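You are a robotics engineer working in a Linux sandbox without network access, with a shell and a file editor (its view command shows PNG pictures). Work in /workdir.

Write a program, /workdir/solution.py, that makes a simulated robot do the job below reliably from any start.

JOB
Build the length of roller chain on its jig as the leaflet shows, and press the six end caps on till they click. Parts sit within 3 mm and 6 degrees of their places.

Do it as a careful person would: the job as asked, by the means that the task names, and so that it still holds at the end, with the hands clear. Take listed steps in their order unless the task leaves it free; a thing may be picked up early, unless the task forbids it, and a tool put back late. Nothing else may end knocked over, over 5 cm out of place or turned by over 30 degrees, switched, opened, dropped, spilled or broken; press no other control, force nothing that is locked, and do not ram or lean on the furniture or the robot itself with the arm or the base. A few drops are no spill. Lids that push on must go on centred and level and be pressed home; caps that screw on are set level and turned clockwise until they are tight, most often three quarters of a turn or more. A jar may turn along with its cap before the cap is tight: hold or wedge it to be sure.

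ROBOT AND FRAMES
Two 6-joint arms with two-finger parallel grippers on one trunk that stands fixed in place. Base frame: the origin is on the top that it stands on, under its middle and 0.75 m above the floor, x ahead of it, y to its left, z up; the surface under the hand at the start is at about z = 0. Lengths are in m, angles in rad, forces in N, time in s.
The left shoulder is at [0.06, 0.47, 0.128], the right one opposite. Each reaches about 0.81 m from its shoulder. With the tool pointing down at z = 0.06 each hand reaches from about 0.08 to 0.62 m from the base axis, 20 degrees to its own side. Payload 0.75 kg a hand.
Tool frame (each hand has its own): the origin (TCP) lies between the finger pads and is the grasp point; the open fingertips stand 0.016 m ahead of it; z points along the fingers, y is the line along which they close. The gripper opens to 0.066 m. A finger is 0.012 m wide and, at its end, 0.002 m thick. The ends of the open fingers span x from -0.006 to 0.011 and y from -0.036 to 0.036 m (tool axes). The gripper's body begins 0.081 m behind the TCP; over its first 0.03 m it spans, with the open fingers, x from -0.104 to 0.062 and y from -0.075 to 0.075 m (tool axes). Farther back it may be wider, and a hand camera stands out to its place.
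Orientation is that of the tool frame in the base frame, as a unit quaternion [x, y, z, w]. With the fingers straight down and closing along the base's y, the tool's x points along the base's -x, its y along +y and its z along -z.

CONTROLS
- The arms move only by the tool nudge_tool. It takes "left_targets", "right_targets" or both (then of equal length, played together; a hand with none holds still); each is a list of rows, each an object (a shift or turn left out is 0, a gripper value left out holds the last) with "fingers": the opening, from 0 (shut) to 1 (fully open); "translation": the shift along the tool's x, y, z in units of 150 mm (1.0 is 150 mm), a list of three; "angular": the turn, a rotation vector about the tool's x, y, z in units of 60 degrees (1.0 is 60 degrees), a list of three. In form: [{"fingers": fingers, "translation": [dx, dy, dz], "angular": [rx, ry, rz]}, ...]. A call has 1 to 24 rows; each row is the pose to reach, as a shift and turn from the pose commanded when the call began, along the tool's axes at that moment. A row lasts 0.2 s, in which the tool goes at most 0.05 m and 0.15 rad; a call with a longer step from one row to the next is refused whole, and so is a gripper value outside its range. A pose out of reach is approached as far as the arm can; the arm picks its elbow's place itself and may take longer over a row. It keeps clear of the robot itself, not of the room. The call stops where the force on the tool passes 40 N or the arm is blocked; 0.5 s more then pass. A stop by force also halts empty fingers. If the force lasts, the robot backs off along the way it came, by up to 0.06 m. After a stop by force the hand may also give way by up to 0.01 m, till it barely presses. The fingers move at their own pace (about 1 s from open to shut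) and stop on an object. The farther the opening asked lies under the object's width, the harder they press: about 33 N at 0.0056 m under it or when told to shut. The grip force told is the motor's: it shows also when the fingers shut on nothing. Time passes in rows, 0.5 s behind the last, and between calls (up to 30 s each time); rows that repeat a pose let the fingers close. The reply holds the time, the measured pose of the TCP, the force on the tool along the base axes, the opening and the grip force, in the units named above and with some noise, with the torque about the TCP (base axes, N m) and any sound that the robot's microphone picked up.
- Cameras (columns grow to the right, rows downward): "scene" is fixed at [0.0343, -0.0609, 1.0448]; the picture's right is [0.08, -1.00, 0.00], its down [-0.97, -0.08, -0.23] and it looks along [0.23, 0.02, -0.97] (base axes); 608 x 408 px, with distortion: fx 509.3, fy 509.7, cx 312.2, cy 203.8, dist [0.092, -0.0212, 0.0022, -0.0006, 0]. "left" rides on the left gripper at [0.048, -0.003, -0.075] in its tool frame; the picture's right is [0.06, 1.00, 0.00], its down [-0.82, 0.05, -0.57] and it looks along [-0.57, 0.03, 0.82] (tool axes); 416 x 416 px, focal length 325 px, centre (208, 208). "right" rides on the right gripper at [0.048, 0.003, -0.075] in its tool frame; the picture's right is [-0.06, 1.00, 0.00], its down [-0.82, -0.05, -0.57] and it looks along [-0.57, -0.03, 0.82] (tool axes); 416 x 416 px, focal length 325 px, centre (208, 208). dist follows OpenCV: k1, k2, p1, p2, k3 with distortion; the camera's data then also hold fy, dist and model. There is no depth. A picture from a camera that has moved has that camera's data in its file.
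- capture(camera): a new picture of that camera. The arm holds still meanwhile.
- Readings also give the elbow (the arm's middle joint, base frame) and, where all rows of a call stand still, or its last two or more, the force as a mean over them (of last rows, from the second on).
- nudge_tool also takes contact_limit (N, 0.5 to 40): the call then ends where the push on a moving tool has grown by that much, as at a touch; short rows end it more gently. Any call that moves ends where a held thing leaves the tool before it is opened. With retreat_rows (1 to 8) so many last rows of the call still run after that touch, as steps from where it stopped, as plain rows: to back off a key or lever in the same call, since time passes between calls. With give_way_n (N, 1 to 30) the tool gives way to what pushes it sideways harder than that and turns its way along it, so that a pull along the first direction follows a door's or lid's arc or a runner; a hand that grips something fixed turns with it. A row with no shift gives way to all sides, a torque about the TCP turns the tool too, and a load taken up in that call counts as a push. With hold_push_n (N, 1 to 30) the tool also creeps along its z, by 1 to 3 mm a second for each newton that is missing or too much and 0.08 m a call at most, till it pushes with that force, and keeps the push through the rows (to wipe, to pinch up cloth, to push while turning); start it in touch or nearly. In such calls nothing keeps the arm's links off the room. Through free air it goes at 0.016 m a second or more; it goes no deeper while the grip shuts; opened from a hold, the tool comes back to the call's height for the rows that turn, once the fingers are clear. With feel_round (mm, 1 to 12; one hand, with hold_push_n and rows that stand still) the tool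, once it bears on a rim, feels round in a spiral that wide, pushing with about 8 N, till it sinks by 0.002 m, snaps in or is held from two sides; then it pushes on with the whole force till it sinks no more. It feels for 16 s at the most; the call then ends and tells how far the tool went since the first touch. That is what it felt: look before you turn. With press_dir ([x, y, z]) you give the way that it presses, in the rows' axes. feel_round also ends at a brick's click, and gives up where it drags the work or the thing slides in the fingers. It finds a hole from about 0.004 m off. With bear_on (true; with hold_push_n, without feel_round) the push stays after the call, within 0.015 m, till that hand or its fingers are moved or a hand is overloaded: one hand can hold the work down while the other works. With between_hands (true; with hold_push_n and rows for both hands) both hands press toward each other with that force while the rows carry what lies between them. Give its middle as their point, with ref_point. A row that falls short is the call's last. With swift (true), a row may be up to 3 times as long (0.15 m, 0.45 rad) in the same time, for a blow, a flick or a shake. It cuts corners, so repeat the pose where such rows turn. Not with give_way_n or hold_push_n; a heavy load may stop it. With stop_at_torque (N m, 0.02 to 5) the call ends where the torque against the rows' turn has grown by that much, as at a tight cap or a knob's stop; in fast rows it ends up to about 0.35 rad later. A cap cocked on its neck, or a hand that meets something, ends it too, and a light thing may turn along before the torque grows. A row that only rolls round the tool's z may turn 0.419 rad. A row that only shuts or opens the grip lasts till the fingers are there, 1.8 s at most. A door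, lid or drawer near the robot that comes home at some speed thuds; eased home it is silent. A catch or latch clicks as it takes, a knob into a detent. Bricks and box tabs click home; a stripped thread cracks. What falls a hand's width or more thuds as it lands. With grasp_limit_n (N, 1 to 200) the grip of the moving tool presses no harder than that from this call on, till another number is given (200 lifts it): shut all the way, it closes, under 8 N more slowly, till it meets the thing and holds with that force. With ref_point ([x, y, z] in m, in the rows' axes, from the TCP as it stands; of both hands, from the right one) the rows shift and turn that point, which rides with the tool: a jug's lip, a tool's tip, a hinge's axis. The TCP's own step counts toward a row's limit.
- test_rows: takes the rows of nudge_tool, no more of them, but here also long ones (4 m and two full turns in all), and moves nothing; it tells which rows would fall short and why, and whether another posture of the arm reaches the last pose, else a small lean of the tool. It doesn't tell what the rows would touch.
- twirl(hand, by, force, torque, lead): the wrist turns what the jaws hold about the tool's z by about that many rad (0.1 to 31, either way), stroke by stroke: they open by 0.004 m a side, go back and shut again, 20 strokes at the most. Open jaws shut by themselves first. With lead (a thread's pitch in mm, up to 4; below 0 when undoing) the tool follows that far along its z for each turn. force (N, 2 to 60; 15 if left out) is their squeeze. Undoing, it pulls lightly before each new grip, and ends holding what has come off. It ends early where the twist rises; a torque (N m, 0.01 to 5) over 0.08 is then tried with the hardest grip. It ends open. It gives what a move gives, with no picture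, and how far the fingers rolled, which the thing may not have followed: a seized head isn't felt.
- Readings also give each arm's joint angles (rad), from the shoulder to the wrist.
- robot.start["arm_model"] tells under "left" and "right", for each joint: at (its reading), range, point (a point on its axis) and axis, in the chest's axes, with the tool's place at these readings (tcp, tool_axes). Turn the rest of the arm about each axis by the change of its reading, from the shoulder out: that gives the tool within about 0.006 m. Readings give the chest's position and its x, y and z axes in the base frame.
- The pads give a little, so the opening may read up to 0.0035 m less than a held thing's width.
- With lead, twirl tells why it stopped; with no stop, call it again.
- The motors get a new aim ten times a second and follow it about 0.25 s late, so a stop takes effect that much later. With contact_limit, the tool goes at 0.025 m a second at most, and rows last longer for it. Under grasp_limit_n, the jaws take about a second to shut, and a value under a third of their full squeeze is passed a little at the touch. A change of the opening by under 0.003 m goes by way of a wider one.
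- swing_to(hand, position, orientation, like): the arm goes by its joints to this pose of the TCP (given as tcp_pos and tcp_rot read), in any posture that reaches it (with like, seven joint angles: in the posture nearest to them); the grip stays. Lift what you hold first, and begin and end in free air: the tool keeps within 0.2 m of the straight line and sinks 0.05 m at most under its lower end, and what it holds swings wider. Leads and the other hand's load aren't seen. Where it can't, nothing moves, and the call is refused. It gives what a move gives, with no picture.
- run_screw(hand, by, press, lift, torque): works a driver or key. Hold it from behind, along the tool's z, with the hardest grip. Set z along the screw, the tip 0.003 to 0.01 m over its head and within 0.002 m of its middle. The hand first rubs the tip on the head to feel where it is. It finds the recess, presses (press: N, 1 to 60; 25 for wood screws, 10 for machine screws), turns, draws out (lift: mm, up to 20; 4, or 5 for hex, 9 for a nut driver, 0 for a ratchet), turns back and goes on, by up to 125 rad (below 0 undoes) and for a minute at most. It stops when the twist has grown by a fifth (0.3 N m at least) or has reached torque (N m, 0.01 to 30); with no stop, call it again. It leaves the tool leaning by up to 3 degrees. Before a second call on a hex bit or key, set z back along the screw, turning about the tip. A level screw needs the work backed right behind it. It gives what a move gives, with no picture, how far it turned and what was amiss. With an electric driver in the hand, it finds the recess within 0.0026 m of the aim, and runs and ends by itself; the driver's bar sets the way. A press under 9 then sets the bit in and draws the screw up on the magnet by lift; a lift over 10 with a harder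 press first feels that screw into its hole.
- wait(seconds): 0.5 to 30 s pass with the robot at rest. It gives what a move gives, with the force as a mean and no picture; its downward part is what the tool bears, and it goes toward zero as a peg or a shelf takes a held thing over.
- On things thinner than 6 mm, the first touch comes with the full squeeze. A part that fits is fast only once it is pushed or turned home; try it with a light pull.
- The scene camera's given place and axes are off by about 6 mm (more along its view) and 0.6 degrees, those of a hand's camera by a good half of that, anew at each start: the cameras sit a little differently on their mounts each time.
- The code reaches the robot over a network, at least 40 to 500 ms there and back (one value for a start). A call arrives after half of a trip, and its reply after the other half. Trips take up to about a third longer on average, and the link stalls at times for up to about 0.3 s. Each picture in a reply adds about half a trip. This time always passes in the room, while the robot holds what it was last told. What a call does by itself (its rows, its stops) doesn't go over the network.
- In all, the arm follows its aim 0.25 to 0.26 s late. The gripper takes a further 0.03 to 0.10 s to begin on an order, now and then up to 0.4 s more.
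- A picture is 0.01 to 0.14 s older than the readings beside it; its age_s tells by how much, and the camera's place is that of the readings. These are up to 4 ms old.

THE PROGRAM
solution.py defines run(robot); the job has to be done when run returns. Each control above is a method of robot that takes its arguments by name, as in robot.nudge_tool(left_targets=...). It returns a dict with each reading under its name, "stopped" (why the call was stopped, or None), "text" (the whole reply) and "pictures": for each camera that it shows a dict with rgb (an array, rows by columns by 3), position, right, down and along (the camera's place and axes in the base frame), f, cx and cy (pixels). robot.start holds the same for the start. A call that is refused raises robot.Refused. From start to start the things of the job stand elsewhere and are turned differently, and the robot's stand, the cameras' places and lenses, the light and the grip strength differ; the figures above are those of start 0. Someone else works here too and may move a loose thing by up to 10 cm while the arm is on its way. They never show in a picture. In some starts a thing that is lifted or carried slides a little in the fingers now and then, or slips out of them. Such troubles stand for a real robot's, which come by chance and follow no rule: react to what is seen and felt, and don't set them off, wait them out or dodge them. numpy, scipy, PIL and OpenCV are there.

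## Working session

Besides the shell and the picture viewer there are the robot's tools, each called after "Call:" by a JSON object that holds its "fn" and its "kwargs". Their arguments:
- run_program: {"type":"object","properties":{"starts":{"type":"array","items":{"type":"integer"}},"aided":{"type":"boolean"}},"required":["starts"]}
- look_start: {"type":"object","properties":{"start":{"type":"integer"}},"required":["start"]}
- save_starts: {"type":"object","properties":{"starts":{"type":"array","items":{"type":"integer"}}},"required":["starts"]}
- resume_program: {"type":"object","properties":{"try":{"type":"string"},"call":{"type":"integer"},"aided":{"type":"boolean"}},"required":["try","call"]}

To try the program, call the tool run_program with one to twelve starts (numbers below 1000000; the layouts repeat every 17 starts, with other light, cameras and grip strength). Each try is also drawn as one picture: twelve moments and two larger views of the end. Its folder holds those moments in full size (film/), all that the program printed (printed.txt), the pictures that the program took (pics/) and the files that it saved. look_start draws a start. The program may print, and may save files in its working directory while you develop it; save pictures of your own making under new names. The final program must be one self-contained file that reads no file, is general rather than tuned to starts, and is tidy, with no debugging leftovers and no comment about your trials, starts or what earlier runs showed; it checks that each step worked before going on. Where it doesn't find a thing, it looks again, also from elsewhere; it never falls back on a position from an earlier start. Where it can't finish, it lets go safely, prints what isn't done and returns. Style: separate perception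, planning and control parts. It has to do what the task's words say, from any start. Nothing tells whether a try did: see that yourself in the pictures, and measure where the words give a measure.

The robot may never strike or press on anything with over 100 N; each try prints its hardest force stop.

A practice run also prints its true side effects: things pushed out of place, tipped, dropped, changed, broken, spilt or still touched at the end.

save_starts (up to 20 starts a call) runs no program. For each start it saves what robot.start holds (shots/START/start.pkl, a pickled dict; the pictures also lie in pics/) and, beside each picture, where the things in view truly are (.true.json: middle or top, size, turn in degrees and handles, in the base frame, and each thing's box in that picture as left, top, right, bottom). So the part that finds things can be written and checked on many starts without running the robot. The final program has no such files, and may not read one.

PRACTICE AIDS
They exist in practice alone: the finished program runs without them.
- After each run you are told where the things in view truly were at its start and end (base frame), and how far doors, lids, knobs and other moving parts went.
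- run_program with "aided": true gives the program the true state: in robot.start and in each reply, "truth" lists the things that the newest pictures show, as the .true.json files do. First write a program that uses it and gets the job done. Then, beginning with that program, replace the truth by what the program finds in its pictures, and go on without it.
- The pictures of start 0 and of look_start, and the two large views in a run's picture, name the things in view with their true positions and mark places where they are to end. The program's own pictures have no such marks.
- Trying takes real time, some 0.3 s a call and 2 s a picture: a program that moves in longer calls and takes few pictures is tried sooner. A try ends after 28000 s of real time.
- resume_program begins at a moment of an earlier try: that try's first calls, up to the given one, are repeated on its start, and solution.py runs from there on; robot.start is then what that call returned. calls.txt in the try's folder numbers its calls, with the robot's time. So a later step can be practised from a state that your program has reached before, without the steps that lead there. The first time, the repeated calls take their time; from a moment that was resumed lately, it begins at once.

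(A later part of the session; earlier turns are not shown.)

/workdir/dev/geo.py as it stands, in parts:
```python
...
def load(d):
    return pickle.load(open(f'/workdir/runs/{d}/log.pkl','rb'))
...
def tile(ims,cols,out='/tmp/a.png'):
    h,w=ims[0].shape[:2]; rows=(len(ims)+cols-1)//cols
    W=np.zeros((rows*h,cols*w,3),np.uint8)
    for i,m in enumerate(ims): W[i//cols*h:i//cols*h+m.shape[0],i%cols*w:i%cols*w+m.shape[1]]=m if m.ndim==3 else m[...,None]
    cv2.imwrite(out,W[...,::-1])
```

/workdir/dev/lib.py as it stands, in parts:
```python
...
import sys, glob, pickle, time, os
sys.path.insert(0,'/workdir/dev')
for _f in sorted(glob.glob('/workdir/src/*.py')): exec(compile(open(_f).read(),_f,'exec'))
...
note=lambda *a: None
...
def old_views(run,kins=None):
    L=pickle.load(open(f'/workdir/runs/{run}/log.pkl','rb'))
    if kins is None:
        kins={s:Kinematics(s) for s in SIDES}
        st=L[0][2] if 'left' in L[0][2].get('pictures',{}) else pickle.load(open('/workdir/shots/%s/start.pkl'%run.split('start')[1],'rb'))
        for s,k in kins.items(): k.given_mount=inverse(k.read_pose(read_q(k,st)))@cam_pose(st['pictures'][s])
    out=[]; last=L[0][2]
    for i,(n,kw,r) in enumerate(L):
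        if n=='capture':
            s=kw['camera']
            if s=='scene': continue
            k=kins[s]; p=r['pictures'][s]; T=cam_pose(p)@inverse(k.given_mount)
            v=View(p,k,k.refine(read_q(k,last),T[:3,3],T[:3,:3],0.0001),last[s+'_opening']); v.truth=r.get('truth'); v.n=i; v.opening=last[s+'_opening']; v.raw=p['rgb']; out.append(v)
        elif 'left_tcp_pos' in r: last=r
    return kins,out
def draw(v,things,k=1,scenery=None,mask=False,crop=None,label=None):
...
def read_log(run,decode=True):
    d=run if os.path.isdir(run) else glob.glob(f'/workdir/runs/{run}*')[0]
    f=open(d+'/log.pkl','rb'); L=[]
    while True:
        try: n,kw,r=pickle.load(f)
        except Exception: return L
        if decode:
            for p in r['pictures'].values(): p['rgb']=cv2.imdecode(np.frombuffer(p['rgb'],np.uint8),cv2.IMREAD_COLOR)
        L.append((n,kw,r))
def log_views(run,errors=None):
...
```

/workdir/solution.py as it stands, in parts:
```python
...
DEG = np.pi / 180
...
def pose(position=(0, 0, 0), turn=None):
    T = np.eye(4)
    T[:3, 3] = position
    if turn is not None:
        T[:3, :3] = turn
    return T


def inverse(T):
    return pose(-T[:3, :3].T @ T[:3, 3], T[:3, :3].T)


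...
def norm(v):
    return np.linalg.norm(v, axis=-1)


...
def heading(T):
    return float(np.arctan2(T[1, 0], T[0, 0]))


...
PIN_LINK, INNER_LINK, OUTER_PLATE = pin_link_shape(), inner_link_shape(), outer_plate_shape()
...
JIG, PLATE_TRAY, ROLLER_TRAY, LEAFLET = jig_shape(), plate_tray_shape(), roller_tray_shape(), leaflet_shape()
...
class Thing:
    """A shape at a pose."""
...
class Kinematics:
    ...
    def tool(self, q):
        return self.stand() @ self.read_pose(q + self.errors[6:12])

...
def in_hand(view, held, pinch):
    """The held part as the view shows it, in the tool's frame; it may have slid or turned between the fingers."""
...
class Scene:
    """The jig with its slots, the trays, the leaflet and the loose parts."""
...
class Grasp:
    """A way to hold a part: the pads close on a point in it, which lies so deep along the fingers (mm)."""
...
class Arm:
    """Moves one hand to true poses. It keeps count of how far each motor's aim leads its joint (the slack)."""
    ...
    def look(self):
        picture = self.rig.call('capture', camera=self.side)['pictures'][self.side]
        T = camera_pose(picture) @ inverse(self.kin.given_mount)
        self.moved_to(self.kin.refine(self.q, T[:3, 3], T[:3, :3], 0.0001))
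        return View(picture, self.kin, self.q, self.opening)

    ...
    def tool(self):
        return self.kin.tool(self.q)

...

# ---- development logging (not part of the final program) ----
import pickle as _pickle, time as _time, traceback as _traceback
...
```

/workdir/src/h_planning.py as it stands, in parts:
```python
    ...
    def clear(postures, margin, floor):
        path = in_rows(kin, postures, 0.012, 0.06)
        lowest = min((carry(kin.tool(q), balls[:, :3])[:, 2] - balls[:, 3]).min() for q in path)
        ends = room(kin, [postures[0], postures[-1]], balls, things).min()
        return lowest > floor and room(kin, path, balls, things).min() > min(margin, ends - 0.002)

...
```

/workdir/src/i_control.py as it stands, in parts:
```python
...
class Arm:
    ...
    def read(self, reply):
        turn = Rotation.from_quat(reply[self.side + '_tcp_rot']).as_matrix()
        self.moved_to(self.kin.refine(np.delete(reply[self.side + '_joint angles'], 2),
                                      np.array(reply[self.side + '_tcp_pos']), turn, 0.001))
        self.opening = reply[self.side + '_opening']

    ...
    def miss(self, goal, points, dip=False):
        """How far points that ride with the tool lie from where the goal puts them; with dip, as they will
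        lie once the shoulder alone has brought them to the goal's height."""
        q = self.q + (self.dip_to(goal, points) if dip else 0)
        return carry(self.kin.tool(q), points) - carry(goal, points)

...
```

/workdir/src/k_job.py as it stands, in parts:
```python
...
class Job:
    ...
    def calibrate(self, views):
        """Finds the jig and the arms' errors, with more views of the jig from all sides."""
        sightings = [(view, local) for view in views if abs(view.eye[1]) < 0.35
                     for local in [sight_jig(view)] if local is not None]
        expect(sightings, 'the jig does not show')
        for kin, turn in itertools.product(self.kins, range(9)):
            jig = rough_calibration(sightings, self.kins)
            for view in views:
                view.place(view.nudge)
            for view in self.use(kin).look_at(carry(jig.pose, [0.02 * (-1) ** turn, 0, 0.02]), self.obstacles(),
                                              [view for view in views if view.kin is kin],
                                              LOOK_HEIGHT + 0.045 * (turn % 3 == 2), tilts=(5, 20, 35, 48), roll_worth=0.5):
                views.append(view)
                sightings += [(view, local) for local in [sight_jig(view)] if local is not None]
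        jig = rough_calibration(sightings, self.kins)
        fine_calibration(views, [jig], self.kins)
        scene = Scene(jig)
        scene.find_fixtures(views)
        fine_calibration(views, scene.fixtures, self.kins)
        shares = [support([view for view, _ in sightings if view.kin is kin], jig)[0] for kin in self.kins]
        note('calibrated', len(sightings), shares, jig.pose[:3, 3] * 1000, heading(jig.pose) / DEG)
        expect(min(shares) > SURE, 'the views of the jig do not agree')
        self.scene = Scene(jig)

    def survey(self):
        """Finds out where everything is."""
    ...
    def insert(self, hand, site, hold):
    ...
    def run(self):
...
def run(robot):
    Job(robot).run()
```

```bash
cd /workdir; grep -v "lower" runs/018_start115/notes.txt | cut -c1-130 | awk 'NR<=60 || NR>175' | head -130
```

```text
#110 calibrated 20 [np.float64(0.8622287082656334), np.float64(0.8269365077744044)] [263.6 -97.7   0. ] -89.57771893108564
#110 found [3, 2, 3, 6, 6] 2
#115 side 0.74 [-0.1 -0.3 -0.4  0.1  0.  -0. ]
#115 MOVE pin link 1 left 0.0 [401.  314.4  72.4] slot w 37.1 lean 35.00000000000002
#119 close 0.84 [-0.2  0.4 -0.   0.  -0.1 -0.7] [401.1 313.9  72.4]
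#134 take miss [ 0.4 -0.  -0. ] open 36.1
#140 in hand 0.73 [-0.7  0.6  0.3 -0.6 -0.2 -0.2]
#156 in hand 0.63 [-0.9  0.6  0.4 -0.6 -0.1 -0.3]
#156 enter [0. 0. 0.] height -6.768686213026806 [[ 0.3 -0.1 -7. ]
 [ 0.1 -0.1 -6.8]]
#164 inspect pin link 1 0.74 [ 0.4 -0.5  0.4] [-0.1  0. ]
#170 side 0.72 [-0.1  0.4  0.3 -0.1  0.4  0.2]
#170 MOVE pin link 2 right 0.7 [392.5  95.1  73.5] slot w 37.1 lean 54.99999999999999
#173 close 0.83 [ 0.3  0.2  0.7  0.  -0.2  0. ] [392.5  95.3  74.2]
#179 take miss [ 1.   0.6 -0.9] open 35.9
#185 in hand 0.77 [-0.6 -0.6 -0.9  0.  -0.4  0.1]
#197 in hand 0.79 [-1.  -0.7 -0.7 -0.2  0.3  0.1]
#197 enter [0. 0. 0.] height -5.543955288946028 [[-0.3  0.5 -5.5]
 [-0.4  0.5 -5.8]]
#205 inspect pin link 2 0.67 [-0.1  0.4  1. ] [-0.1  0. ]
#209 side 0.69 [ 0.  -0.2 -0.2 -0.   0.   0. ]
#209 MOVE pin link 3 right 0.1 [ 358.8 -155.7   73.7] slot w 37.1 lean 45.00000000000001
#212 close 0.77 [0.1 0.6 0.5 0.  0.  0.7] [ 359.  -155.1   74.2]
#218 take miss [-0.1 -0.2 -1. ] open 35.9
#223 in hand 0.67 [ 3.9 -0.1  1.5 -0.2  3.1  0.5]
#239 in hand 0.8 [ 4.8 -0.6  5.  -0.4  0.9  1.3]
#239 enter [0. 0. 0.] height 2.332638939474871 [[6.1 1.6 2.3]
 [6.2 1.6 2.3]]
#241 in hand 0.82 [ 5.2 -0.6  6.2 -0.3  0.1  1.3]
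#253 in hand 0.79 [ 5.1 -0.6  6.2 -0.3  0.3  1.4]
#253 enter [0. 0. 0.] height -5.660921700378527 [[-0.3  0.6 -5.7]
 [-0.2  0.6 -6. ]]
#261 inspect pin link 3 0.73 [0.1 0.3 0.8] [0.  0.1]
#266 side 0.83 [-0.1 -0.2 -0.2 -0.1  0.  -0.4]
#266 MOVE inner link 1 left 2.0 [392.2 242.9   7.2] slot w 47.4 lean 45.00000000000001
#269 close 0.82 [-0.2 -0.1 -0.   0.4  0.1  0.1] [392.4 242.8   7.2]
#282 take miss [ 1.  -1.3  1.1] open 46.0
#288 in hand 0.74 [-0.1  0.5  2.5  0.1 -0.  -0.3]
#304 in hand 0.82 [-0.4  0.4  3.2  0.3 -0.6 -0.3]
#304 enter [0. 0. 0.] height -9.638146924577985 [[  1.6  -0.5 -10.2]
 [  1.6  -0.5  -9.6]]
#317 inspect inner link 1 0.37 [ 0.8 -0.9 -0.3] [0.1 0.1]
#322 side 0.76 [ 0.3  0.4 -0.4  0.   0.2  0.4]
#322 MOVE inner link 2 right 2.6 [329.6  11.9   7.5] slot w 15.7 lean 0.0
#325 close 0.76 [ 0.9 -0.2  0.4 -0.  -0.1 -0.2] [329.9  12.8   8. ]
#348 take miss [ 0.9  0.8 -1.1] open 15.100000000000001
#354 in hand 0.77 [ 0.8 -0.6 -1.  -0.2 -0.6 -0.1]
#362 in hand 0.74 [ 0.9 -0.6 -1.1 -0.1 -0.8 -0.1]
#362 enter [0. 0. 0.] height -2.4965117640411427 [[ 1.  -0.8 -2.5]
 [ 1.  -0.8 -3. ]]
#364 in hand 0.73 [ 0.9 -0.6 -1.  -0.1 -1.  -0.1]
#369 in hand 0.76 [ 0.9 -0.6 -1.1 -0.  -0.7 -0.1]
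#369 enter [0. 0. 0.] height -2.6403052582084086 [[ 1.  -0.8 -2.6]
 [ 1.  -0.8 -2.8]]
#371 in hand 0.75 [ 0.9 -0.6 -1.   0.2 -1.3  0.1]
#375 in hand 0.79 [ 0.9 -0.6 -1.   0.2 -1.1 -0. ]
#375 enter [1.6 0.  0. ] height -3.857874353095508 [[ 1.2 -0.4 -3.9]
 [ 1.2 -0.4 -4.1]]
#385 inspect inner link 2 0.43 [-0.  -0.   0.6] [ 0.1 -0. ]
#390 side 0.82 [ 0.2 -0.3 -0.3 -0.1  0.1 -0.3]
#911    heard snap
#911 press 5.0 [0.5 0.7 3. ]
#918 inspect end cap 2 0.84 [0.  0.4 2. ] [-0.1 -0.1]
#922 side 0.87 [ 0.5 -0.   0.9 -0.   0.  -0. ]
#922 MOVE end cap 3 right 0.0 [ 199.3 -334.6   24.9] slot w 15.8 lean 0.0
#925 close 0.87 [-0.2  0.8 -0.1 -0.  -0.1  0. ] [ 199.  -333.8   24.8]
#934 take miss [0.8 0.1 0.1] open 14.8
#940 in hand 0.73 [-0.1 -0.6 -0.3  0.2 -0.9  0. ]
#944 in hand 0.75 [ 0.1 -0.6 -0.6  0.4 -1.   0. ]
#944 enter [0. 0. 0.] height -4.803091335323084 [[ 0.2 -0.4 -4.8]]
#945 press 2.0 [-0.3  0.8  3.9]
#946    heard snap
#946 press 5.0 [0. 1. 3.]
#953 inspect end cap 3 0.85 [0.3 0.2 1.9] [-0.1 -0.1]
#957 side 0.88 [-0.7 -0.1  0.5  0.  -0.   0. ]
#957 MOVE end cap 4 right 0.0 [ 243.  -348.8   24.6] slot w 15.8 lean 0.0
#960 close 0.89 [ 0.6  0.9  0.1 -0.1  0.  -0. ] [ 243.7 -347.8   24.7]
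#965 take miss [-0.2  0.6 -0.6] open 14.6
#971 in hand 0.78 [-0.1 -0.6 -1.  -0.2 -0.  -0. ]
#978 in hand 0.78 [ 0.1 -0.6 -1.2 -0.1  0.   0. ]
#978 enter [0. 0. 0.] height -6.068090522029252 [[ 1.  -0.1 -6.1]]
#979 press 2.0 [0.9 1.1 2.7]
#980    heard snap
#980 press 5.0 [1.4 0.8 1.7]
#987 inspect end cap 4 0.86 [0.  0.4 2.4] [-0.1 -0.2]
#991 side 0.87 [-0.1 -0.3  0.  -0.  -0.2 -0. ]
#991 MOVE end cap 5 right 0.2 [ 179.2 -396.6   23.8] slot w 15.8 lean 9.999999999999975
#994 close 0.89 [ 0.3  1.   0.6 -0.   0.2  0. ] [ 179.6 -395.6   24.4]
#1010 take miss [-0.8  0.4 -0.5] open 14.8
#1016 in hand 0.77 [-0.7 -0.6 -1.4  0.1 -0.1  0. ]
#1032 in hand 0.76 [-0.6 -0.6 -1.5  0.1 -0.2  0. ]
#1032 enter [0. 0. 0.] height -5.887368187979996 [[ 0.1 -0.1 -5.9]]
#1033 press 2.0 [0.1 2.1 2.9]
#1034    heard snap
#1034 press 5.0 [0.9 3.3 2.1]
#1041 inspect end cap 5 0.85 [-0.1  0.1  2. ] [-0.1  0.2]
#1045 side 0.86 [-0.3 -0.6 -0.2 -0.1 -0.1  0.1]
#1045 MOVE end cap 6 right 0.0 [ 223.8 -411.2   23.8] slot w 15.8 lean 0.0
#1050 close 0.89 [-0.3  1.4  0.4  0.  -0.3  0. ] [ 223.4 -409.8   24.2]
#1058 take miss [-0.6 -0.3 -1.1] open 14.8
#1064 in hand 0.79 [ 0.6 -0.7 -1.5 -0.5  0.8  0. ]
#1076 in hand 0.89 [ 0.9 -0.6 -2.2 -1.   0.9  0. ]
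#1076 enter [0. 0. 0.] height -5.6630039357555 [[ 1.6  0.4 -5.6]]
#1077 press 2.0 [0.9 1.  3. ]
#1078    heard snap
#1078 press 5.0 [1.8 0.6 2. ]
#1085 inspect end cap 6 0.85 [0.2 0.2 2.4] [-0.1 -0.1]
```

View /workdir/runs/018_start115/film.png

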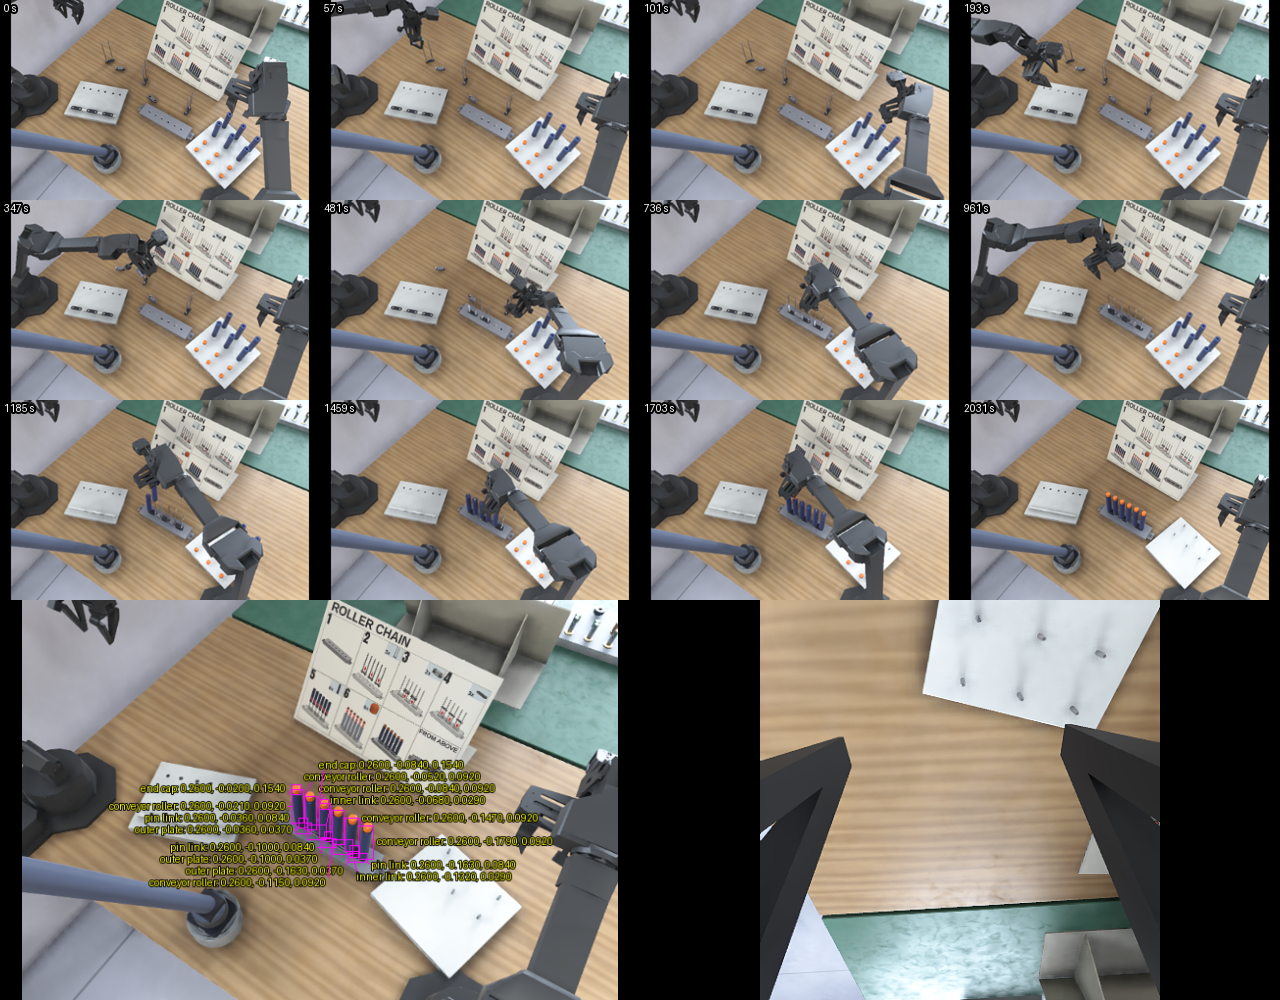

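```bash
cd /workdir; cat > dev/nt.sh <<'EOF'
#!/bin/bash
# notes of a run, one line per note
python3 - "$@" <<'PY'
import sys,re,glob
t=open(glob.glob(f'/workdir/runs/{sys.argv[1]}*')[0]+'/notes.txt').read()
t=re.sub(r'\n \[',' [',t); t=re.sub(r'(\d\.\d\d)\d+',r'\1',t); t=re.sub(r' +',' ',t).replace('np.float64','').replace('[ ','[').replace(' ]',']')
print(t)
PY
EOF
chmod +x dev/nt.sh; dev/nt.sh 018_start10 | grep -v lower | cut -c1-130 | head -120
```

```text
#113 calibrated 19 [(0.86), (0.88)] [256.3 48.7 0.] -90.00
#113 found [3, 2, 3, 6, 6] 2
#118 side 0.72 [0.3 -0.4 0.3 -0.1 -0.1 -0.3]
#118 MOVE pin link 1 left 0.0 [393.3 406.8 73.2] slot w 37.1 lean 35.00
#122 close 0.85 [0.1 0.7 -0.3 -0.2 0. -0.3] [393.4 407.8 72.9]
#128 take miss [0.8 -0.4 0.9] open 36.0
#133 in hand 0.84 [-0.2 -0.6 1.3 0.2 0.1 -0.4]
#146 in hand 0.69 [0. -0.6 1.2 0.1 -0.2 -0.6]
#146 enter [0. 0. 0.] height -4.91 [[0.3 -0.3 -5.2] [0.3 -0.3 -4.9]]
#155 inspect pin link 1 0.76 [0.1 -0.1 0.8] [-0.1 0.2]
#159 side 0.71 [-0.3 -0.1 0. 0.1 0. -0.5]
#159 MOVE pin link 2 left 0.4 [376.1 143.3 73.7] slot w 37.1 lean 45.00
#163 close 0.77 [0.4 0.3 -0.2 -0.2 -0.1 4.6] [375.6 143.5 73.5]
#172 take miss [0.7 -0.7 1.4] open 35.9
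#178 in hand 0.57 [-1.3 -0.7 1.3 0.5 2.2 0.2]
#192 in hand 0.51 [-1. -0.8 1.2 0.6 2.4 0.7]
#192 enter [0. 0. 0.] height 0.99 [[-0.1 -0.7 0.8] [0.1 -0.7 1.]]
#194 in hand 0.59 [-0. -1. 0.7 0.7 1.7 1.4]
#210 in hand 0.64 [0.3 -1. 1.1 0.8 1.7 1.6]
#210 enter [0. 0. 0.] height -0.05 [[0.1 -0.9 -0.3] [0.5 -0.9 -0.1]]
#212 in hand 0.61 [0.5 -0.9 1.5 1. 1.6 1.9]
#224 in hand 0.68 [0.6 -0.9 1.7 1.3 1.6 2.2]
#224 enter [1.6 0. 0.] height 0.07 [[0.5 -0.8 -0.2] [1.1 -0.8 0.1]]
#226 in hand 0.66 [0.6 -0.9 1.6 1.7 1.4 2.5]
#235 in hand 0.74 [0.6 -0.9 1.6 2.1 1.6 2.9]
#235 enter [0.8 1.4 0.] height -1.02 [[-0.4 -1.4 -1.] [0. -1.4 -1.]]
#237 in hand 0.77 [0.6 -0.8 1.5 2.8 1.7 3.5]
#252 in hand 0.8 [0.5 -0.8 1.5 3.8 2.5 4.6]
#252 enter [-0.8 1.4 0.] height 0.82 [[-0.9 -0.4 0.5] [0.1 -0.4 0.8]]
#254 in hand 0.79 [0.7 -0.8 1.4 4.6 2.3 5.3]
#258 in hand 0.8 [0.6 -0.8 1.4 4.8 2.5 5.6]
#258 enter [-1.6 0. 0.] height -0.90 [[0.7 -0.2 -1.1] [0.9 -0.2 -0.9]]
#260 in hand 0.83 [0.5 -0.7 1.3 5. 2.6 5.7]
#272 in hand 0.81 [0.7 -0.6 1.1 5.2 2.2 5.7]
#272 enter [-0.8 -1.4 0.] height -1.44 [[0.7 0.2 -1.6] [0.9 0.2 -1.4]]
#274 in hand 0.84 [0.8 -0.6 1.1 5.5 2.1 5.9]
#280 in hand 0.82 [0.8 -0.7 1. 5.3 2.1 5.9]
#280 enter [0.8 -1.4 0.] height -1.00 [[-0.8 0.1 -1.3] [-0.9 0.1 -1.]]
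#282 in hand 0.84 [0.8 -0.7 1. 5.3 2.2 5.9]
#289 in hand 0.8 [0.9 -0.7 1. 5.2 2.1 5.8]
#289 enter [3. 0. 0.] height 0.52 [[0.7 -0.4 0.4] [0.6 -0.4 0.5]]
#291 in hand 0.86 [0.9 -0.7 1. 5.4 2.1 5.9]
#303 in hand 0.82 [0.9 -0.7 1.1 5.3 2. 5.9]
#303 enter [2.1 2.1 0.] height 0.65 [[0.9 -1.2 0.6] [1. -1.2 0.7]]
#305 in hand 0.84 [0.9 -0.7 1. 5.4 2. 6.]
#317 in hand 0.81 [0.8 -0.7 1.1 5.5 2.2 5.9]
#317 enter [0. 3. 0.] height -0.00 [[0.5 -1.9 -0.] [0.5 -1.9 -0.]]
#319 in hand 0.82 [0.8 -0.7 1. 5.5 2.1 6.]
#326 in hand 0.79 [0.9 -0.7 0.9 5.5 2. 6.]
#326 enter [-2.1 2.1 0.] height 0.60 [[0.1 -0.4 0.5] [-0. -0.4 0.6]]
#328 in hand 0.8 [0.9 -0.7 1. 5.7 2.1 6.1]
#334 in hand 0.78 [0.8 -0.7 1. 5.6 2.1 6.]
#334 enter [-3. 0. 0.] height -1.08 [[2.3 -0.2 -1.2] [2.1 -0.2 -1.1]]
#336 in hand 0.79 [0.8 -0.6 1.1 5.6 2.1 6.]
#343 in hand 0.8 [0.9 -0.7 1. 5.6 2. 6.]
#343 enter [-2.1 -2.1 0.] height -2.26 [[1.8 1.5 -2.6] [1.9 1.5 -2.3]]
#345 in hand 0.81 [0.9 -0.7 1.1 5.7 2. 6.1]
#349 in hand 0.79 [0.9 -0.7 1.1 5.6 2. 6.]
#349 enter [-0. -3. 0.] height 0.94 [[-0.3 -0.9 0.7] [-0.2 -0.9 0.9]]
#351 in hand 0.85 [0.8 -0.7 1.1 5.8 2.1 6.1]
#358 in hand 0.8 [1. -0.7 1. 5.6 1.8 6.]
#358 enter [2.1 -2.1 0.] height 0.50 [[0.1 -0.5 0.3] [-0.1 -0.5 0.5]]
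#360 in hand 0.82 [1. -0.7 1. 5.7 1.9 6.1]
#360 SETBACK
#366 in hand 0.86 [0.9 -0.7 1.1 5.8 2.1 6.2]
#446 found [2, 2, 3, 6, 6] 2
#450 side 0.76 [0.3 -0.1 0.1 -0.1 -0.1 -0.6]
#450 MOVE pin link 2 right 0.1 [353.1 8.2 73.9] slot w 37.1 lean 45.00
#453 close 0.81 [0.1 -0.3 -0.3 0.2 0.1 0.5] [353.8 8.3 73.6]
#459 take miss [0.6 -0.6 -0.2] open 35.9
#464 in hand 0.87 [-0.1 0.4 -0.3 -0.1 0.4 0.9]
#476 in hand 0.84 [0.1 0.5 -0.4 0.1 0.1 0.9]
#476 enter [0. 0. 0.] height -5.62 [[0. -0.2 -5.6] [0.3 -0.2 -5.9]]
#484 inspect pin link 2 0.81 [-0.2 0.1 0.7] [-0.4 0.1]
#489 side 0.78 [-0. 0.2 0.4 -0.1 -0.1 -0.4]
#489 MOVE pin link 3 right 0.1 [140.1 -59.8 73.9] slot w 37.1 lean 45.00
#493 close 0.79 [-0.2 0.4 -0.1 -0.1 0. 0.2] [139.5 -60. 73.8]
#504 take miss [-0.2 -0. 0.2] open 35.9
#510 in hand 0.82 [0.9 0.4 0.8 0.8 0.5 -0.1]
#516 in hand 0.81 [0.8 0.4 0.9 1. 1.1 0.7]
#516 enter [0. 0. 0.] height -1.14 [[0.4 0.3 -1.1] [0.6 0.3 -1.5]]
#518 in hand 0.82 [0.8 0.4 0.8 1.5 1.3 1.2]
#532 in hand 0.84 [0.9 0.5 0.8 2.2 1.1 1.9]
#532 enter [0. 0. 0.] height -1.63 [[-0.4 0.3 -1.6] [0.2 0.3 -1.6]]
#534 in hand 0.84 [0.9 0.6 0.6 3.3 1. 2.9]
#550 in hand 0.86 [0.8 0.6 0.6 3.9 1.6 3.4]
#550 enter [1.6 0. 0.] height -1.63 [[-1.4 -0.2 -1.6] [-1. -0.2 -2.]]
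#552 in hand 0.84 [1. 0.7 0.4 4.2 1.3 3.6]
#567 in hand 0.84 [1. 0.7 0.5 4.3 1.4 3.7]
#567 enter [0.8 1.4 0.] height -0.81 [[0.2 0. -0.8] [0.1 0. -1.3]]
#569 in hand 0.85 [0.8 0.6 0.6 4.3 1.6 3.7]
#574 in hand 0.85 [0.8 0.6 0.6 4.3 1.6 3.7]
#574 enter [-0.8 1.4 0.] height -0.78 [[0.2 -0.2 -0.8] [0.2 -0.2 -1.1]]
#576 in hand 0.83 [0.8 0.6 0.6 4.3 1.7 3.7]
#585 in hand 0.84 [0.8 0.6 0.6 4.2 1.6 3.6]
#585 enter [-1.6 0. 0.] height 0.04 [[0.8 0.9 0.] [0.7 0.9 0.]]
#587 in hand 0.83 [0.8 0.7 0.6 4.2 1.7 3.6]
#597 in hand 0.84 [0.9 0.6 0.6 4.3 1.5 3.7]
#597 enter [-0.8 -1.4 0.] height -0.78 [[0.7 0.2 -0.8] [0.8 0.2 -0.8]]
#599 in hand 0.81 [1.1 0.3 1.5 4.8 2.3 4.2]
#605 in hand 0.76 [1.1 0.4 1.4 5.2 2. 4.6]
#605 enter [0.8 -1.4 0.] height -1.39 [[0.2 0.6 -1.4] [0.4 0.6 -1.6]]
#607 in hand 0.81 [1. 0.4 1.2 5.7 2.3 5.1]
#613 in hand 0.85 [1.2 0.5 0.8 6.5 2.1 5.9]
#613 enter [3. 0. 0.] height 0.12 [[-0.3 -0.3 0.1] [0.4 -0.3 0.1]]
#615 in hand 0.83 [1.2 0.5 0.5 7.4 2.1 6.7]
#631 in hand 0.84 [1.5 0.6 0.1 7.9 1.8 7.1]
#631 enter [2.1 2.1 0.] height 0.22 [[0.1 -0.5 0.2] [0.4 -0.5 0.2]]
#633 in hand 0.81 [1.5 0.6 0.1 8.1 1.8 7.2]
#649 in hand 0.82 [1.5 0.6 -0. 8.1 1.8 7.3]
#649 enter [0. 3. 0.] height 0.34 [[1.4 0.9 0.3] [1.3 0.9 0.3]]
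#651 in hand 0.82 [1.4 0.6 -0. 8.2 1.9 7.3]
#667 in hand 0.82 [1.5 0.6 0.1 8.1 1.7 7.3]
#667 enter [-2.1 2.1 0.] height -0.68 [[1.6 -0.4 -0.7] [1.6 -0.4 -0.7]]
#669 in hand 0.82 [1.5 0.6 0.1 8.1 1.8 7.3]
#673 in hand 0.82 [1.5 0.6 0.1 8.1 1.8 7.4]
#673 enter [-3. 0. 0.] height -0.97 [[1.8 -0.4 -1.] [2. -0.4 -1.2]]
#675 in hand 0.81 [1.5 0.6 0.1 8.1 1.8 7.4]
#682 in hand 0.81 [1.5 0.6 0.1 8. 1.7 7.3]
#682 enter [-2.1 -2.1 0.] height 0.12 [[0.4 -0.4 0.1] [0.4 -0.4 0.]]
```

```bash
cd /workdir; python - <<'EOF'
p='src/k_job.py'; s=open(p).read()
s=s.replace("        self.scene = Scene(jig)\n","        self.scene = Scene(jig)\n        note('errors', {kin.side: kin.errors.tolist() for kin in self.kins}, jig.pose.tolist())\n")
open(p,'w').write(s)
EOF
cat > dev/rp.py <<'EOF'
"""Replays a logged run through its own solution.py, up to a call number; keeps the job and all views."""
import sys,glob,pickle,os,cv2,numpy as np,types
sys.path.insert(0,'/workdir/dev')
from geo import tile
class Done(BaseException): pass
class Replay:
    class Refused(Exception): pass
    def __init__(s,d,upto):
        s.f=open(d+'/log.pkl','rb'); s.count=-1; s.upto=upto; s.start=s.next()[2]
    def next(s):
        try: n,kw,r=pickle.load(s.f)
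        except EOFError: raise Done()
        for p in r['pictures'].values(): p['rgb']=cv2.imdecode(np.frombuffer(p['rgb'],np.uint8),cv2.IMREAD_COLOR)
        s.count+=1; s.last=r; return n,kw,r
    def __getattr__(s,name):
        def call(**kw):
            if s.count>=s.upto: raise Done()
            n,k,r=s.next(); assert n==name,(s.count,n,name); return r
        return call
def replay(run,upto,hook=None):
    d=glob.glob(f'/workdir/runs/{run}*')[0]; src=open(d+'/solution.py').read().split('# ---- development logging')[0]
    m=types.ModuleType('sol'); sys.modules['sol']=m; exec(compile(src,'sol','exec'),m.__dict__); m.note=lambda *a:None
    robot=Replay(d,upto); views={}; look=m.Arm.look
    def lk(self):
        v=look(self); v.n=robot.count; v.truth=robot.last.get('truth'); v.raw=robot.last['pictures'][self.side]['rgb']; v.held=getattr(self,'held',None); views[v.n]=v; return v
    m.Arm.look=lk
    if hook: hook(m,robot)
    job=m.Job(robot)
    try: job.run()
    except Done: pass
    return m,job,views
EOF
cat > dev/x1.py <<'EOF'
from lib import *
from rp import replay
m,job,V=replay('018_start10',120)
pickle.dump(({k.side:k.errors for k in job.kins},job.scene.jig.pose),open('/tmp/c10.pkl','wb'))
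EOF
cd dev; time python x1.py; cat > x2.py <<'EOF'
from lib import *
err,J=pickle.load(open('/tmp/c10.pkl','rb'))
kins,V,truth=log_views('018_start10',err); V={v.n:v for v in V}; jig=Thing(JIG,J)
ims=[]
for n in (146,192,476,516,532,550):
    v=V[n]; t=min([t for t in v.truth if t['name']=='pin link'],key=lambda t:norm(np.array(t['centre'])-v.tool[:3,3]))
    g=Grasp((0,0,60),90,45 if n>150 else 35,4,37.1,0); h=in_hand(v,Thing(PIN_LINK,inverse(g.pose)),g.pinch); w=Thing(PIN_LINK,v.tool@h.pose)
    print(n,{k:t[k] for k in ('centre','yaw','tilt','foot_top_z')},w.middle*1000,heading(w.pose)/DEG,w.pose[:2,2]/DEG,h.share)
    ims.append(draw(v,[w,jig],2,crop=(w.pose[:3,3],440)))
tile(ims,3)
EOF
python x2.py
```

```text
146 {'centre': [0.26, 0.113, 0.088], 'yaw': 90.0, 'tilt': 1, 'foot_top_z': [0.015, 0.16]} [256.32 111.37  88.43] -90.13983658497709 [-0.27 -0.47] 0.6952340881301015
192 {'centre': [0.258, 0.049, 0.092], 'yaw': 84.0, 'tilt': 2, 'foot_top_z': [0.018, 0.165]} [255.82  47.49  94.41] -89.73459257281509 [-0.65 -0.38] 0.46840585470615764
476 {'centre': [0.259, 0.05, 0.087], 'yaw': 90.0, 'tilt': 1, 'foot_top_z': [0.014, 0.16]} [256.09  49.03  87.76] -90.33339305466296 [-0.3  0.4] 0.8291697744469644
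516 {'centre': [0.26, -0.012, 0.091], 'yaw': 86.0, 'tilt': 1, 'foot_top_z': [0.018, 0.164]} [257.28 -13.75  92.4 ] -89.25251525293011 [0.38 0.58] 0.7355291126002271
532 {'centre': [0.26, -0.013, 0.091], 'yaw': 87.0, 'tilt': 0, 'foot_top_z': [0.018, 0.164]} [256.34 -14.58  92.46] -88.34005818204533 [ 0.06 -0.02] 0.7182679301419915
550 {'centre': [0.26, -0.013, 0.091], 'yaw': 89.0, 'tilt': 1, 'foot_top_z': [0.018, 0.164]} [258.14 -14.46  91.86] -85.82049129604856 [1.44 0.49] 0.7762096087325066
real	1m41.141s
user	1m38.891s
sys	0m2.986s
```

View /tmp/a.png

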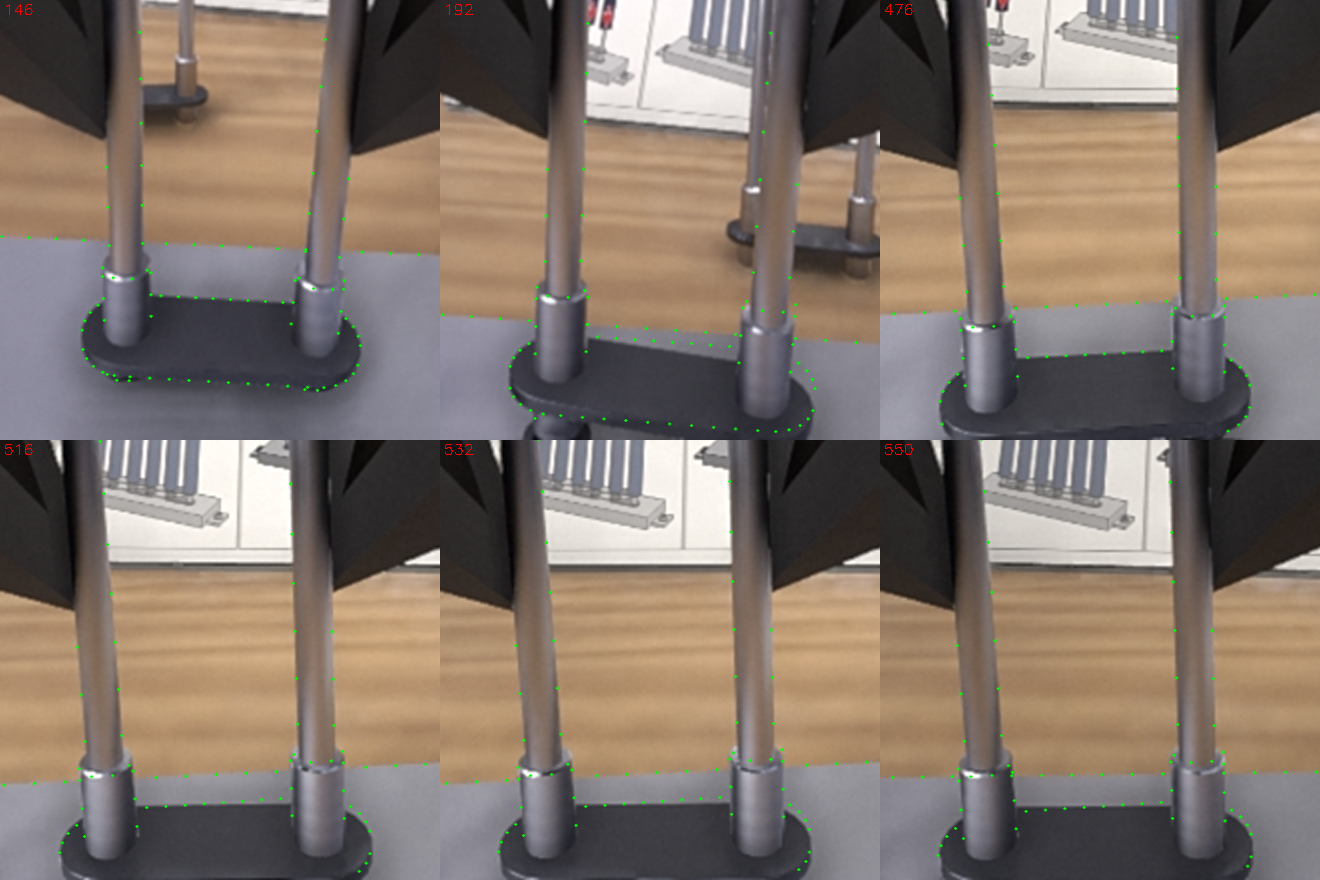

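```bash
cd /workdir; dev/nt.sh 018_start10 | cut -c1-120 | awk -F'[# ]' '$2>700' | grep -v "in hand" | grep -v "SETBACK" | awk '/enter/{n++; if(n>4) next} !/enter/{n=0} {print}' | head -90
```

```text
#708 enter [2.1 -2.1 0.] height 0.53 [[1.8 -2.7 0.5] [2.1 -2.7 0.3]]
#792 found [1, 2, 3, 5, 6] 2
#826 found [1, 2, 3, 5, 6] 2
#858 found [1, 2, 3, 5, 6] 2
#900 side 0.75 [-0.1 -0.1 -0. -0.2 -0.2 -0.]
#900 MOVE pin link 3 left 0.1 [360.1 0.3 74.] slot w 37.1 lean 45.00
#903 close 0.82 [-0.4 0.7 -0. 0.7 0.1 -1.8] [359.9 0.1 74.]
#916 take miss [0.5 0.3 -1.1] open 35.9
#929 enter [0. 0. 0.] height -7.19 [[-0. -0.3 -7.7] [-0.3 -0.3 -7.2]]
#930 lower -1.5 [0.4 -0.7 2.5]
#937 inspect pin link 3 0.77 [-0.1 -0.2 1.] [-0.1 0.1]
#941 side 0.81 [0.5 0.1 -0.1 0.2 -0.1 -1.]
#941 MOVE inner link 1 left 1.7 [111.5 299.6 7.] slot w 47.4 lean 35.00
#945 close 0.72 [-0.7 -0.9 -0.4 -0.1 0. 1.] [112.5 300.2 6.6]
#952 take miss [2.6 -1.7 1.1] open 46.1
#973 enter [0. 0. 0.] height -6.46 [[1.7 -2.1 -7.1] [2. -2.1 -6.5]]
#974 lower 105.61 [0.5 -0.3 -0.5]
#975 lower 84.18 [0.4 -1.4 -0.3]
#976 lower 62.76 [0.8 -0.7 0.1]
#977 lower 41.34 [1. -1.2 0.2]
#978 lower 19.92 [1.6 -1.4 0.2]
#979 lower -1.5 [2.1 -2.2 14.8]
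#986 inspect inner link 1 0.35 [-1.3 -1.1 4.3] [-0. 0.]
#991 side 0.82 [-0. -0.1 0. -0.2 0.1 0.1]
#991 MOVE inner link 2 right 1.2 [188.5 24.8 7.7] slot w 47.4 lean 35.00
#994 close 0.77 [-0. 0.1 0. -0.3 -0.1 0.4] [188.4 24.8 7.7]
#1010 take miss [-0.3 0.6 1.1] open 46.1
#1026 enter [0. 0. 0.] height -2.34 [[-0.5 0.3 -2.4] [-0.4 0.3 -2.3]]
#1033 enter [0. 0. 0.] height -0.81 [[-0.4 0.1 -0.8] [-0.4 0.1 -1.1]]
#1042 enter [1.6 0. 0.] height -1.31 [[-0.8 -0.4 -1.3] [-0.6 -0.4 -1.5]]
#1060 enter [0.8 1.4 0.] height -0.99 [[-0.8 -0.8 -1.] [-0.8 -0.8 -1.7]]
#1242 found [0, 1, 3, 5, 6] 2
#1274 found [0, 1, 3, 6, 6] 2
#1279 side 0.83 [-0.2 0.1 0.3 0. 0. -0.7]
#1279 MOVE inner link 2 left 0.8 [358.8 -0.8 7.9] slot w 47.4 lean 35.00
#1282 close 0.79 [-0.3 -0.4 -0.2 -0.5 -0.1 0.7] [358.5 -1.1 7.8]
#1290 take miss [-1.7 -1.9 1.] open 46.1
#1309 enter [0. 0. 0.] height -5.64 [[0.1 -1.4 -6.] [0.1 -1.4 -5.6]]
#1310 lower 106.29 [0.4 0.3 -0.5]
#1311 lower 84.73 [0.6 0.5 0.7]
#1312 lower 63.17 [0.7 0.3 0.7]
#1313 lower 41.61 [1. -0.1 1.]
#1314 lower 20.05 [1.3 -0.4 1.3]
#1315 lower -1.5 [2.1 -0.9 1.8]
#1322 inspect inner link 2 0.43 [-0.3 -1. 0.1] [-0.2 0.1]
#1326 side 0.85 [0.2 0. -0.1 -0.1 -0.4 -0.]
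#1326 MOVE outer plate 1 left 1.9 [203.1 421.1 25.1] slot w 15.7 lean 40.00
#1330 close 0.81 [0.1 -0.1 0.5 -0. 0.5 0.] [203.2 421.2 25.7]
#1339 take miss [0.1 0.6 -0.4] open 14.8
#1351 enter [0. 0. 0.] height -6.29 [[0.4 -0.7 -6.8] [0.7 -0.7 -6.3]]
#1352 lower 90.42 [0.2 -0. -0.8]
#1353 lower 67.44 [-0.6 -0.4 0.3]
#1354 lower 44.46 [-0.4 0.1 1.4]
#1355 lower 21.48 [-0. -0.9 0.2]
#1356 lower -1.5 [-0.2 -1. 1.6]
#1363 inspect outer plate 1 0.75 [-0. -0.7 -0.3] [0. -0.]
#1367 side 0.84 [0.2 0.4 -0.7 0. -0.3 -0.2]
#1367 MOVE outer plate 2 left 1.1 [199.8 351.4 24.7] slot w 15.7 lean 0.0
#1370 close 0.92 [-0.9 0.3 0.3 0. -0.1 0.2] [199.4 350.5 25.]
#1386 take miss [-0.2 0.6 -1.3] open 14.8
#1402 enter [0. 0. 0.] height -2.70 [[0.9 -1. -3.] [0.9 -1. -2.7]]
#1409 enter [0. 0. 0.] height -2.27 [[0.9 -0.8 -2.7] [0.9 -0.8 -2.3]]
#1419 enter [1.6 0. 0.] height 1.18 [[0.6 -0.6 1.2] [0.6 -0.6 1.1]]
#1433 enter [0.8 1.4 0.] height 1.42 [[0.8 -0.4 1.2] [0.8 -0.4 1.4]]
```

```bash
cd /workdir/dev; cat > x3.py <<'EOF'
from rp import *
run=sys.argv[1]; out=[]
def hook(m,robot):
    aim,dip,send=m.Arm.aim,m.Arm.dip,m.Arm.send; cur={}
    def s(self,aims,*a,**k):
        q0,s0=self.q,self.slack; r=send(self,aims,*a,**k)
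        if 'e' in cur: cur['e']['steps'].append(dict(q0=q0,s0=s0,aim=aims[-1],q1=self.q,s1=self.slack,miss=self.miss(cur['goal'],cur['pts'],cur['dip'])))
        return r
    def wrap(f,name):
        def g(self,goal,pts,*a,**k):
            e=dict(kind=name,n=robot.count,side=self.side,held=self.held is not None,goal=goal,pts=pts,miss0=self.miss(goal,pts,name=='aim'),steps=[]); cur.update(e=e,goal=goal,pts=pts,dip=name=='aim')
            r=f(self,goal,pts,*a,**k); cur.clear(); out.append(e); return r
        return g
    m.Arm.send=s; m.Arm.aim=wrap(aim,'aim'); m.Arm.dip=wrap(dip,'dip')
m,job,V=replay(run,99999,hook)
pickle.dump((out,{k.side:k.errors for k in job.kins},job.scene.jig.pose),open(f'/tmp/aims_{run}.pkl','wb'))
EOF
(python x3.py 018_start115 &) ; python x3.py 018_start10; cat > x4.py <<'EOF'
from lib import *
np.set_printoptions(precision=1)
for run in sys.argv[1:]:
    E,err,J=pickle.load(open(f'/tmp/aims_{run}.pkl','rb')); R=[]
    for a,d in zip(E[::2],E[1::2]):
        f=lambda x:norm(x[:,:2]).max()*1000
        R.append((a['n'],a['held'],len(a['pts']),len(a['steps']),f(a['miss0']),f(a['steps'][-1]['miss'] if a['steps'] else a['miss0']),f(d['steps'][-1]['miss']),d['steps'][-1]['miss'][:,2].mean()*1000))
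    R=np.array(R,float)
    for h,p in ((0,2),(1,1),(1,2)):
        r=R[(R[:,1]==h)&(R[:,2]==p)]
        if len(r): print(run,'held',h,'pts',p,len(r),'tries',r[:,3].mean().round(1),'before',np.percentile(r[:,4],[50,90]),'aimed',np.percentile(r[:,5],[50,90,100]),'dipped',np.percentile(r[:,6],[50,90,100]),'z',np.percentile(r[:,7],[10,50,90]))
    for a,d in list(zip(E[::2],E[1::2])):
        if a['n'] in range(940,975) and 'start10' in run:
            print(a['n'],a['miss0'][:,:2].ravel()*1000)
            for s in a['steps']+d['steps']: print('   lead',(s['aim']-s['q0'])*1000,'moved',(s['q1']-s['q0'])*1000,'slack0',s['s0']*1000,'miss',s['miss'][:,:2].ravel()*1000)
EOF
python x4.py 018_start115 018_start10
```

```text
The chain is built.
Looking again: the part does not go on
Looking again: the part does not go on
Looking again: the part does not go on
Looking again: the part does not go on
Looking again: no place to set the outer plate down
Looking again: no place to set the outer plate down
Looking again: no place to set the outer plate down
Looking again: no place to set the outer plate down
Looking again: no place to set the outer plate down
Looking again: no place to set the outer plate down
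Looking again: no place to set the outer plate down
Looking again: no place to set the outer plate down
Looking again: no place to set the outer plate down
Looking again: no place to set the outer plate down
Not done: inner link 1, outer plate 2, outer plate 3, roller 1, roller 2, roller 3, roller 4, roller 5, roller 6, end cap 1, end cap 2, end cap 3, end cap 4, end cap 5, end cap 6
018_start115 held 0 pts 2 24 tries 4.8 before [1.4 2.7] aimed [0.3 0.5 1.5] dipped [0.7 1.2 1.8] z [-1.1  0.1  1.6]
018_start115 held 1 pts 1 18 tries 4.7 before [0.8 1.7] aimed [0.2 0.4 0.5] dipped [1.  1.3 1.4] z [0.6 2.1 4.2]
018_start115 held 1 pts 2 12 tries 6.7 before [1.3 2.1] aimed [0.3 0.7 2.4] dipped [0.6 1.2 2.1] z [-1.3  1.9  4.4]
018_start10 held 0 pts 2 13 tries 4.5 before [1.7 2.8] aimed [0.3 0.3 0.4] dipped [0.7 1.9 2.1] z [-0.9  1.3  1.9]
018_start10 held 1 pts 2 73 tries 5.0 before [0.9 1.6] aimed [0.3 0.4 3.4] dipped [0.7 1.8 3.3] z [2.8 6.5 8.1]
947 [0.9 2.6 1.  2.8]
   lead [  0.    0.    0.    6.  -17.7   0. ] moved [  0.5  -0.4   0.5   1.5 -13.8   0.6] slack0 [ 6.6  7.3  8.1  3.7 -3.2  0. ] miss [ 0.4 -0.8  0.5 -0.6]
   lead [0.  0.  0.  4.5 4.9 0. ] moved [-0.5  0.1 -0.3  0.7 -0.  -0.4] slack0 [-0.5  0.4 -0.5  4.5 -2.8 -0.6] miss [ 0.4 -0.9  0.5 -0.7]
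   lead [0.  0.  0.  5.6 6.7 0. ] moved [-0.4 -0.1 -0.1  1.5  2.5 -0.1] slack0 [ 0.5 -0.1  0.3  3.8  4.9  0.4] miss [ 0.2 -0.3  0.3 -0. ]
   lead [ 0.  25.7  0.   0.   0.   0. ] moved [-1.1  9.1 -0.8 -1.  -2.1  2.6] slack0 [0.4 0.1 0.1 4.1 4.2 0.1] miss [ 0.6 -2.   0.7 -1.7]
959 [0.9 0.1 0.9 0.1]
   lead [0.  0.  0.  7.3 0.  0. ] moved [-0.1  0.3  0.1  2.9 -0.2 -0.4] slack0 [ 1.2  8.9  4.5 -0.1  0.7 -0.5] miss [0.4 0.2 0.4 0.2]
   lead [ 0.   0.   0.   4.5 -3.3  0. ] moved [ 0.2  0.3  0.1  1.8 -3.2  0.2] slack0 [ 0.1 -0.3 -0.1  3.3  0.2  0.4] miss [ 0.  -0.6  0.  -0.6]
   lead [0. 0. 0. 0. 4. 0.] moved [0. 0. 0. 0. 0. 0.] slack0 [-0.2 -0.3 -0.1  2.7 -0.7 -0.2] miss [ 0.  -0.6  0.  -0.6]
   lead [0.  0.  0.  0.  5.3 0. ] moved [0. 0. 0. 0. 0. 0.] slack0 [0. 0. 0. 0. 4. 0.] miss [ 0.  -0.6  0.  -0.6]
   lead [0.  0.  0.  0.  6.6 0. ] moved [ 0.1 -0.1  0.3  0.1  0.1  0.1] slack0 [0.  0.  0.  0.  5.3 0. ] miss [-0.1 -0.5 -0.1 -0.5]
   lead [0.  0.  0.  0.  7.5 0. ] moved [ 0.1 -0.1  0.5 -0.2 -0.2 -0.8] slack0 [-0.1  0.1 -0.3 -0.1  6.5 -0.1] miss [-0.1 -0.4 -0.1 -0.4]
   lead [0.  0.  0.  0.  8.5 0. ] moved [-0.2 -0.3  0.3  0.1 13.6 -0.1] slack0 [-0.1  0.1 -0.5  0.2  6.6  0.8] miss [ 0.1  2.7 -0.1  2.7]
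   lead [  0.    0.    0.    0.  -13.9   0. ] moved [ 0.3  0.1 -0.8  3.1 -5.9 -2.4] slack0 [ 0.2  0.3 -0.3 -0.1 -2.1  0.1] miss [-0.6  1.2 -0.6  1.2]
   lead [ 0.   0.   0.  -5.6 -6.9  0. ] moved [-0.3 -0.1 -0.4  0.2 -6.8 -0. ] slack0 [-0.3 -0.1  0.8 -0.8 -5.1  2.4] miss [-0.5 -0.3 -0.5 -0.3]
   lead [ 0.   0.   0.  -6.3  3.9  0. ] moved [ 0.1  0.2 -0.5 -0.1 -0.1 -0. ] slack0 [ 0.3  0.1  0.4 -5.8 -0.7  0. ] miss [-0.5 -0.5 -0.5 -0.5]
   lead [ 0.   0.   0.  -7.6  5.9  0. ] moved [-0.2  0.1 -0.1 -0.1 -0.1 -0.1] slack0 [-0.1 -0.2  0.5 -6.2  4.1  0. ] miss [-0.5 -0.5 -0.4 -0.5]
   lead [ 0.   0.   0.  -8.3  7.2  0. ] moved [ 0.2 -0.5  0.1 -9.8 -0.1 -0.4] slack0 [ 0.2 -0.1  0.1 -6.6  6.   0.1] miss [ 1.1 -0.6  1.3 -0.6]
   lead [ 0.  31.9  0.   0.   0.   0. ] moved [-0.4 23.1 -0.1 -0.9 -3.1  0. ] slack0 [-0.2  0.5 -0.1 -0.1  6.6  0.4] miss [ 1.5 -1.6  1.7 -1.7]
```

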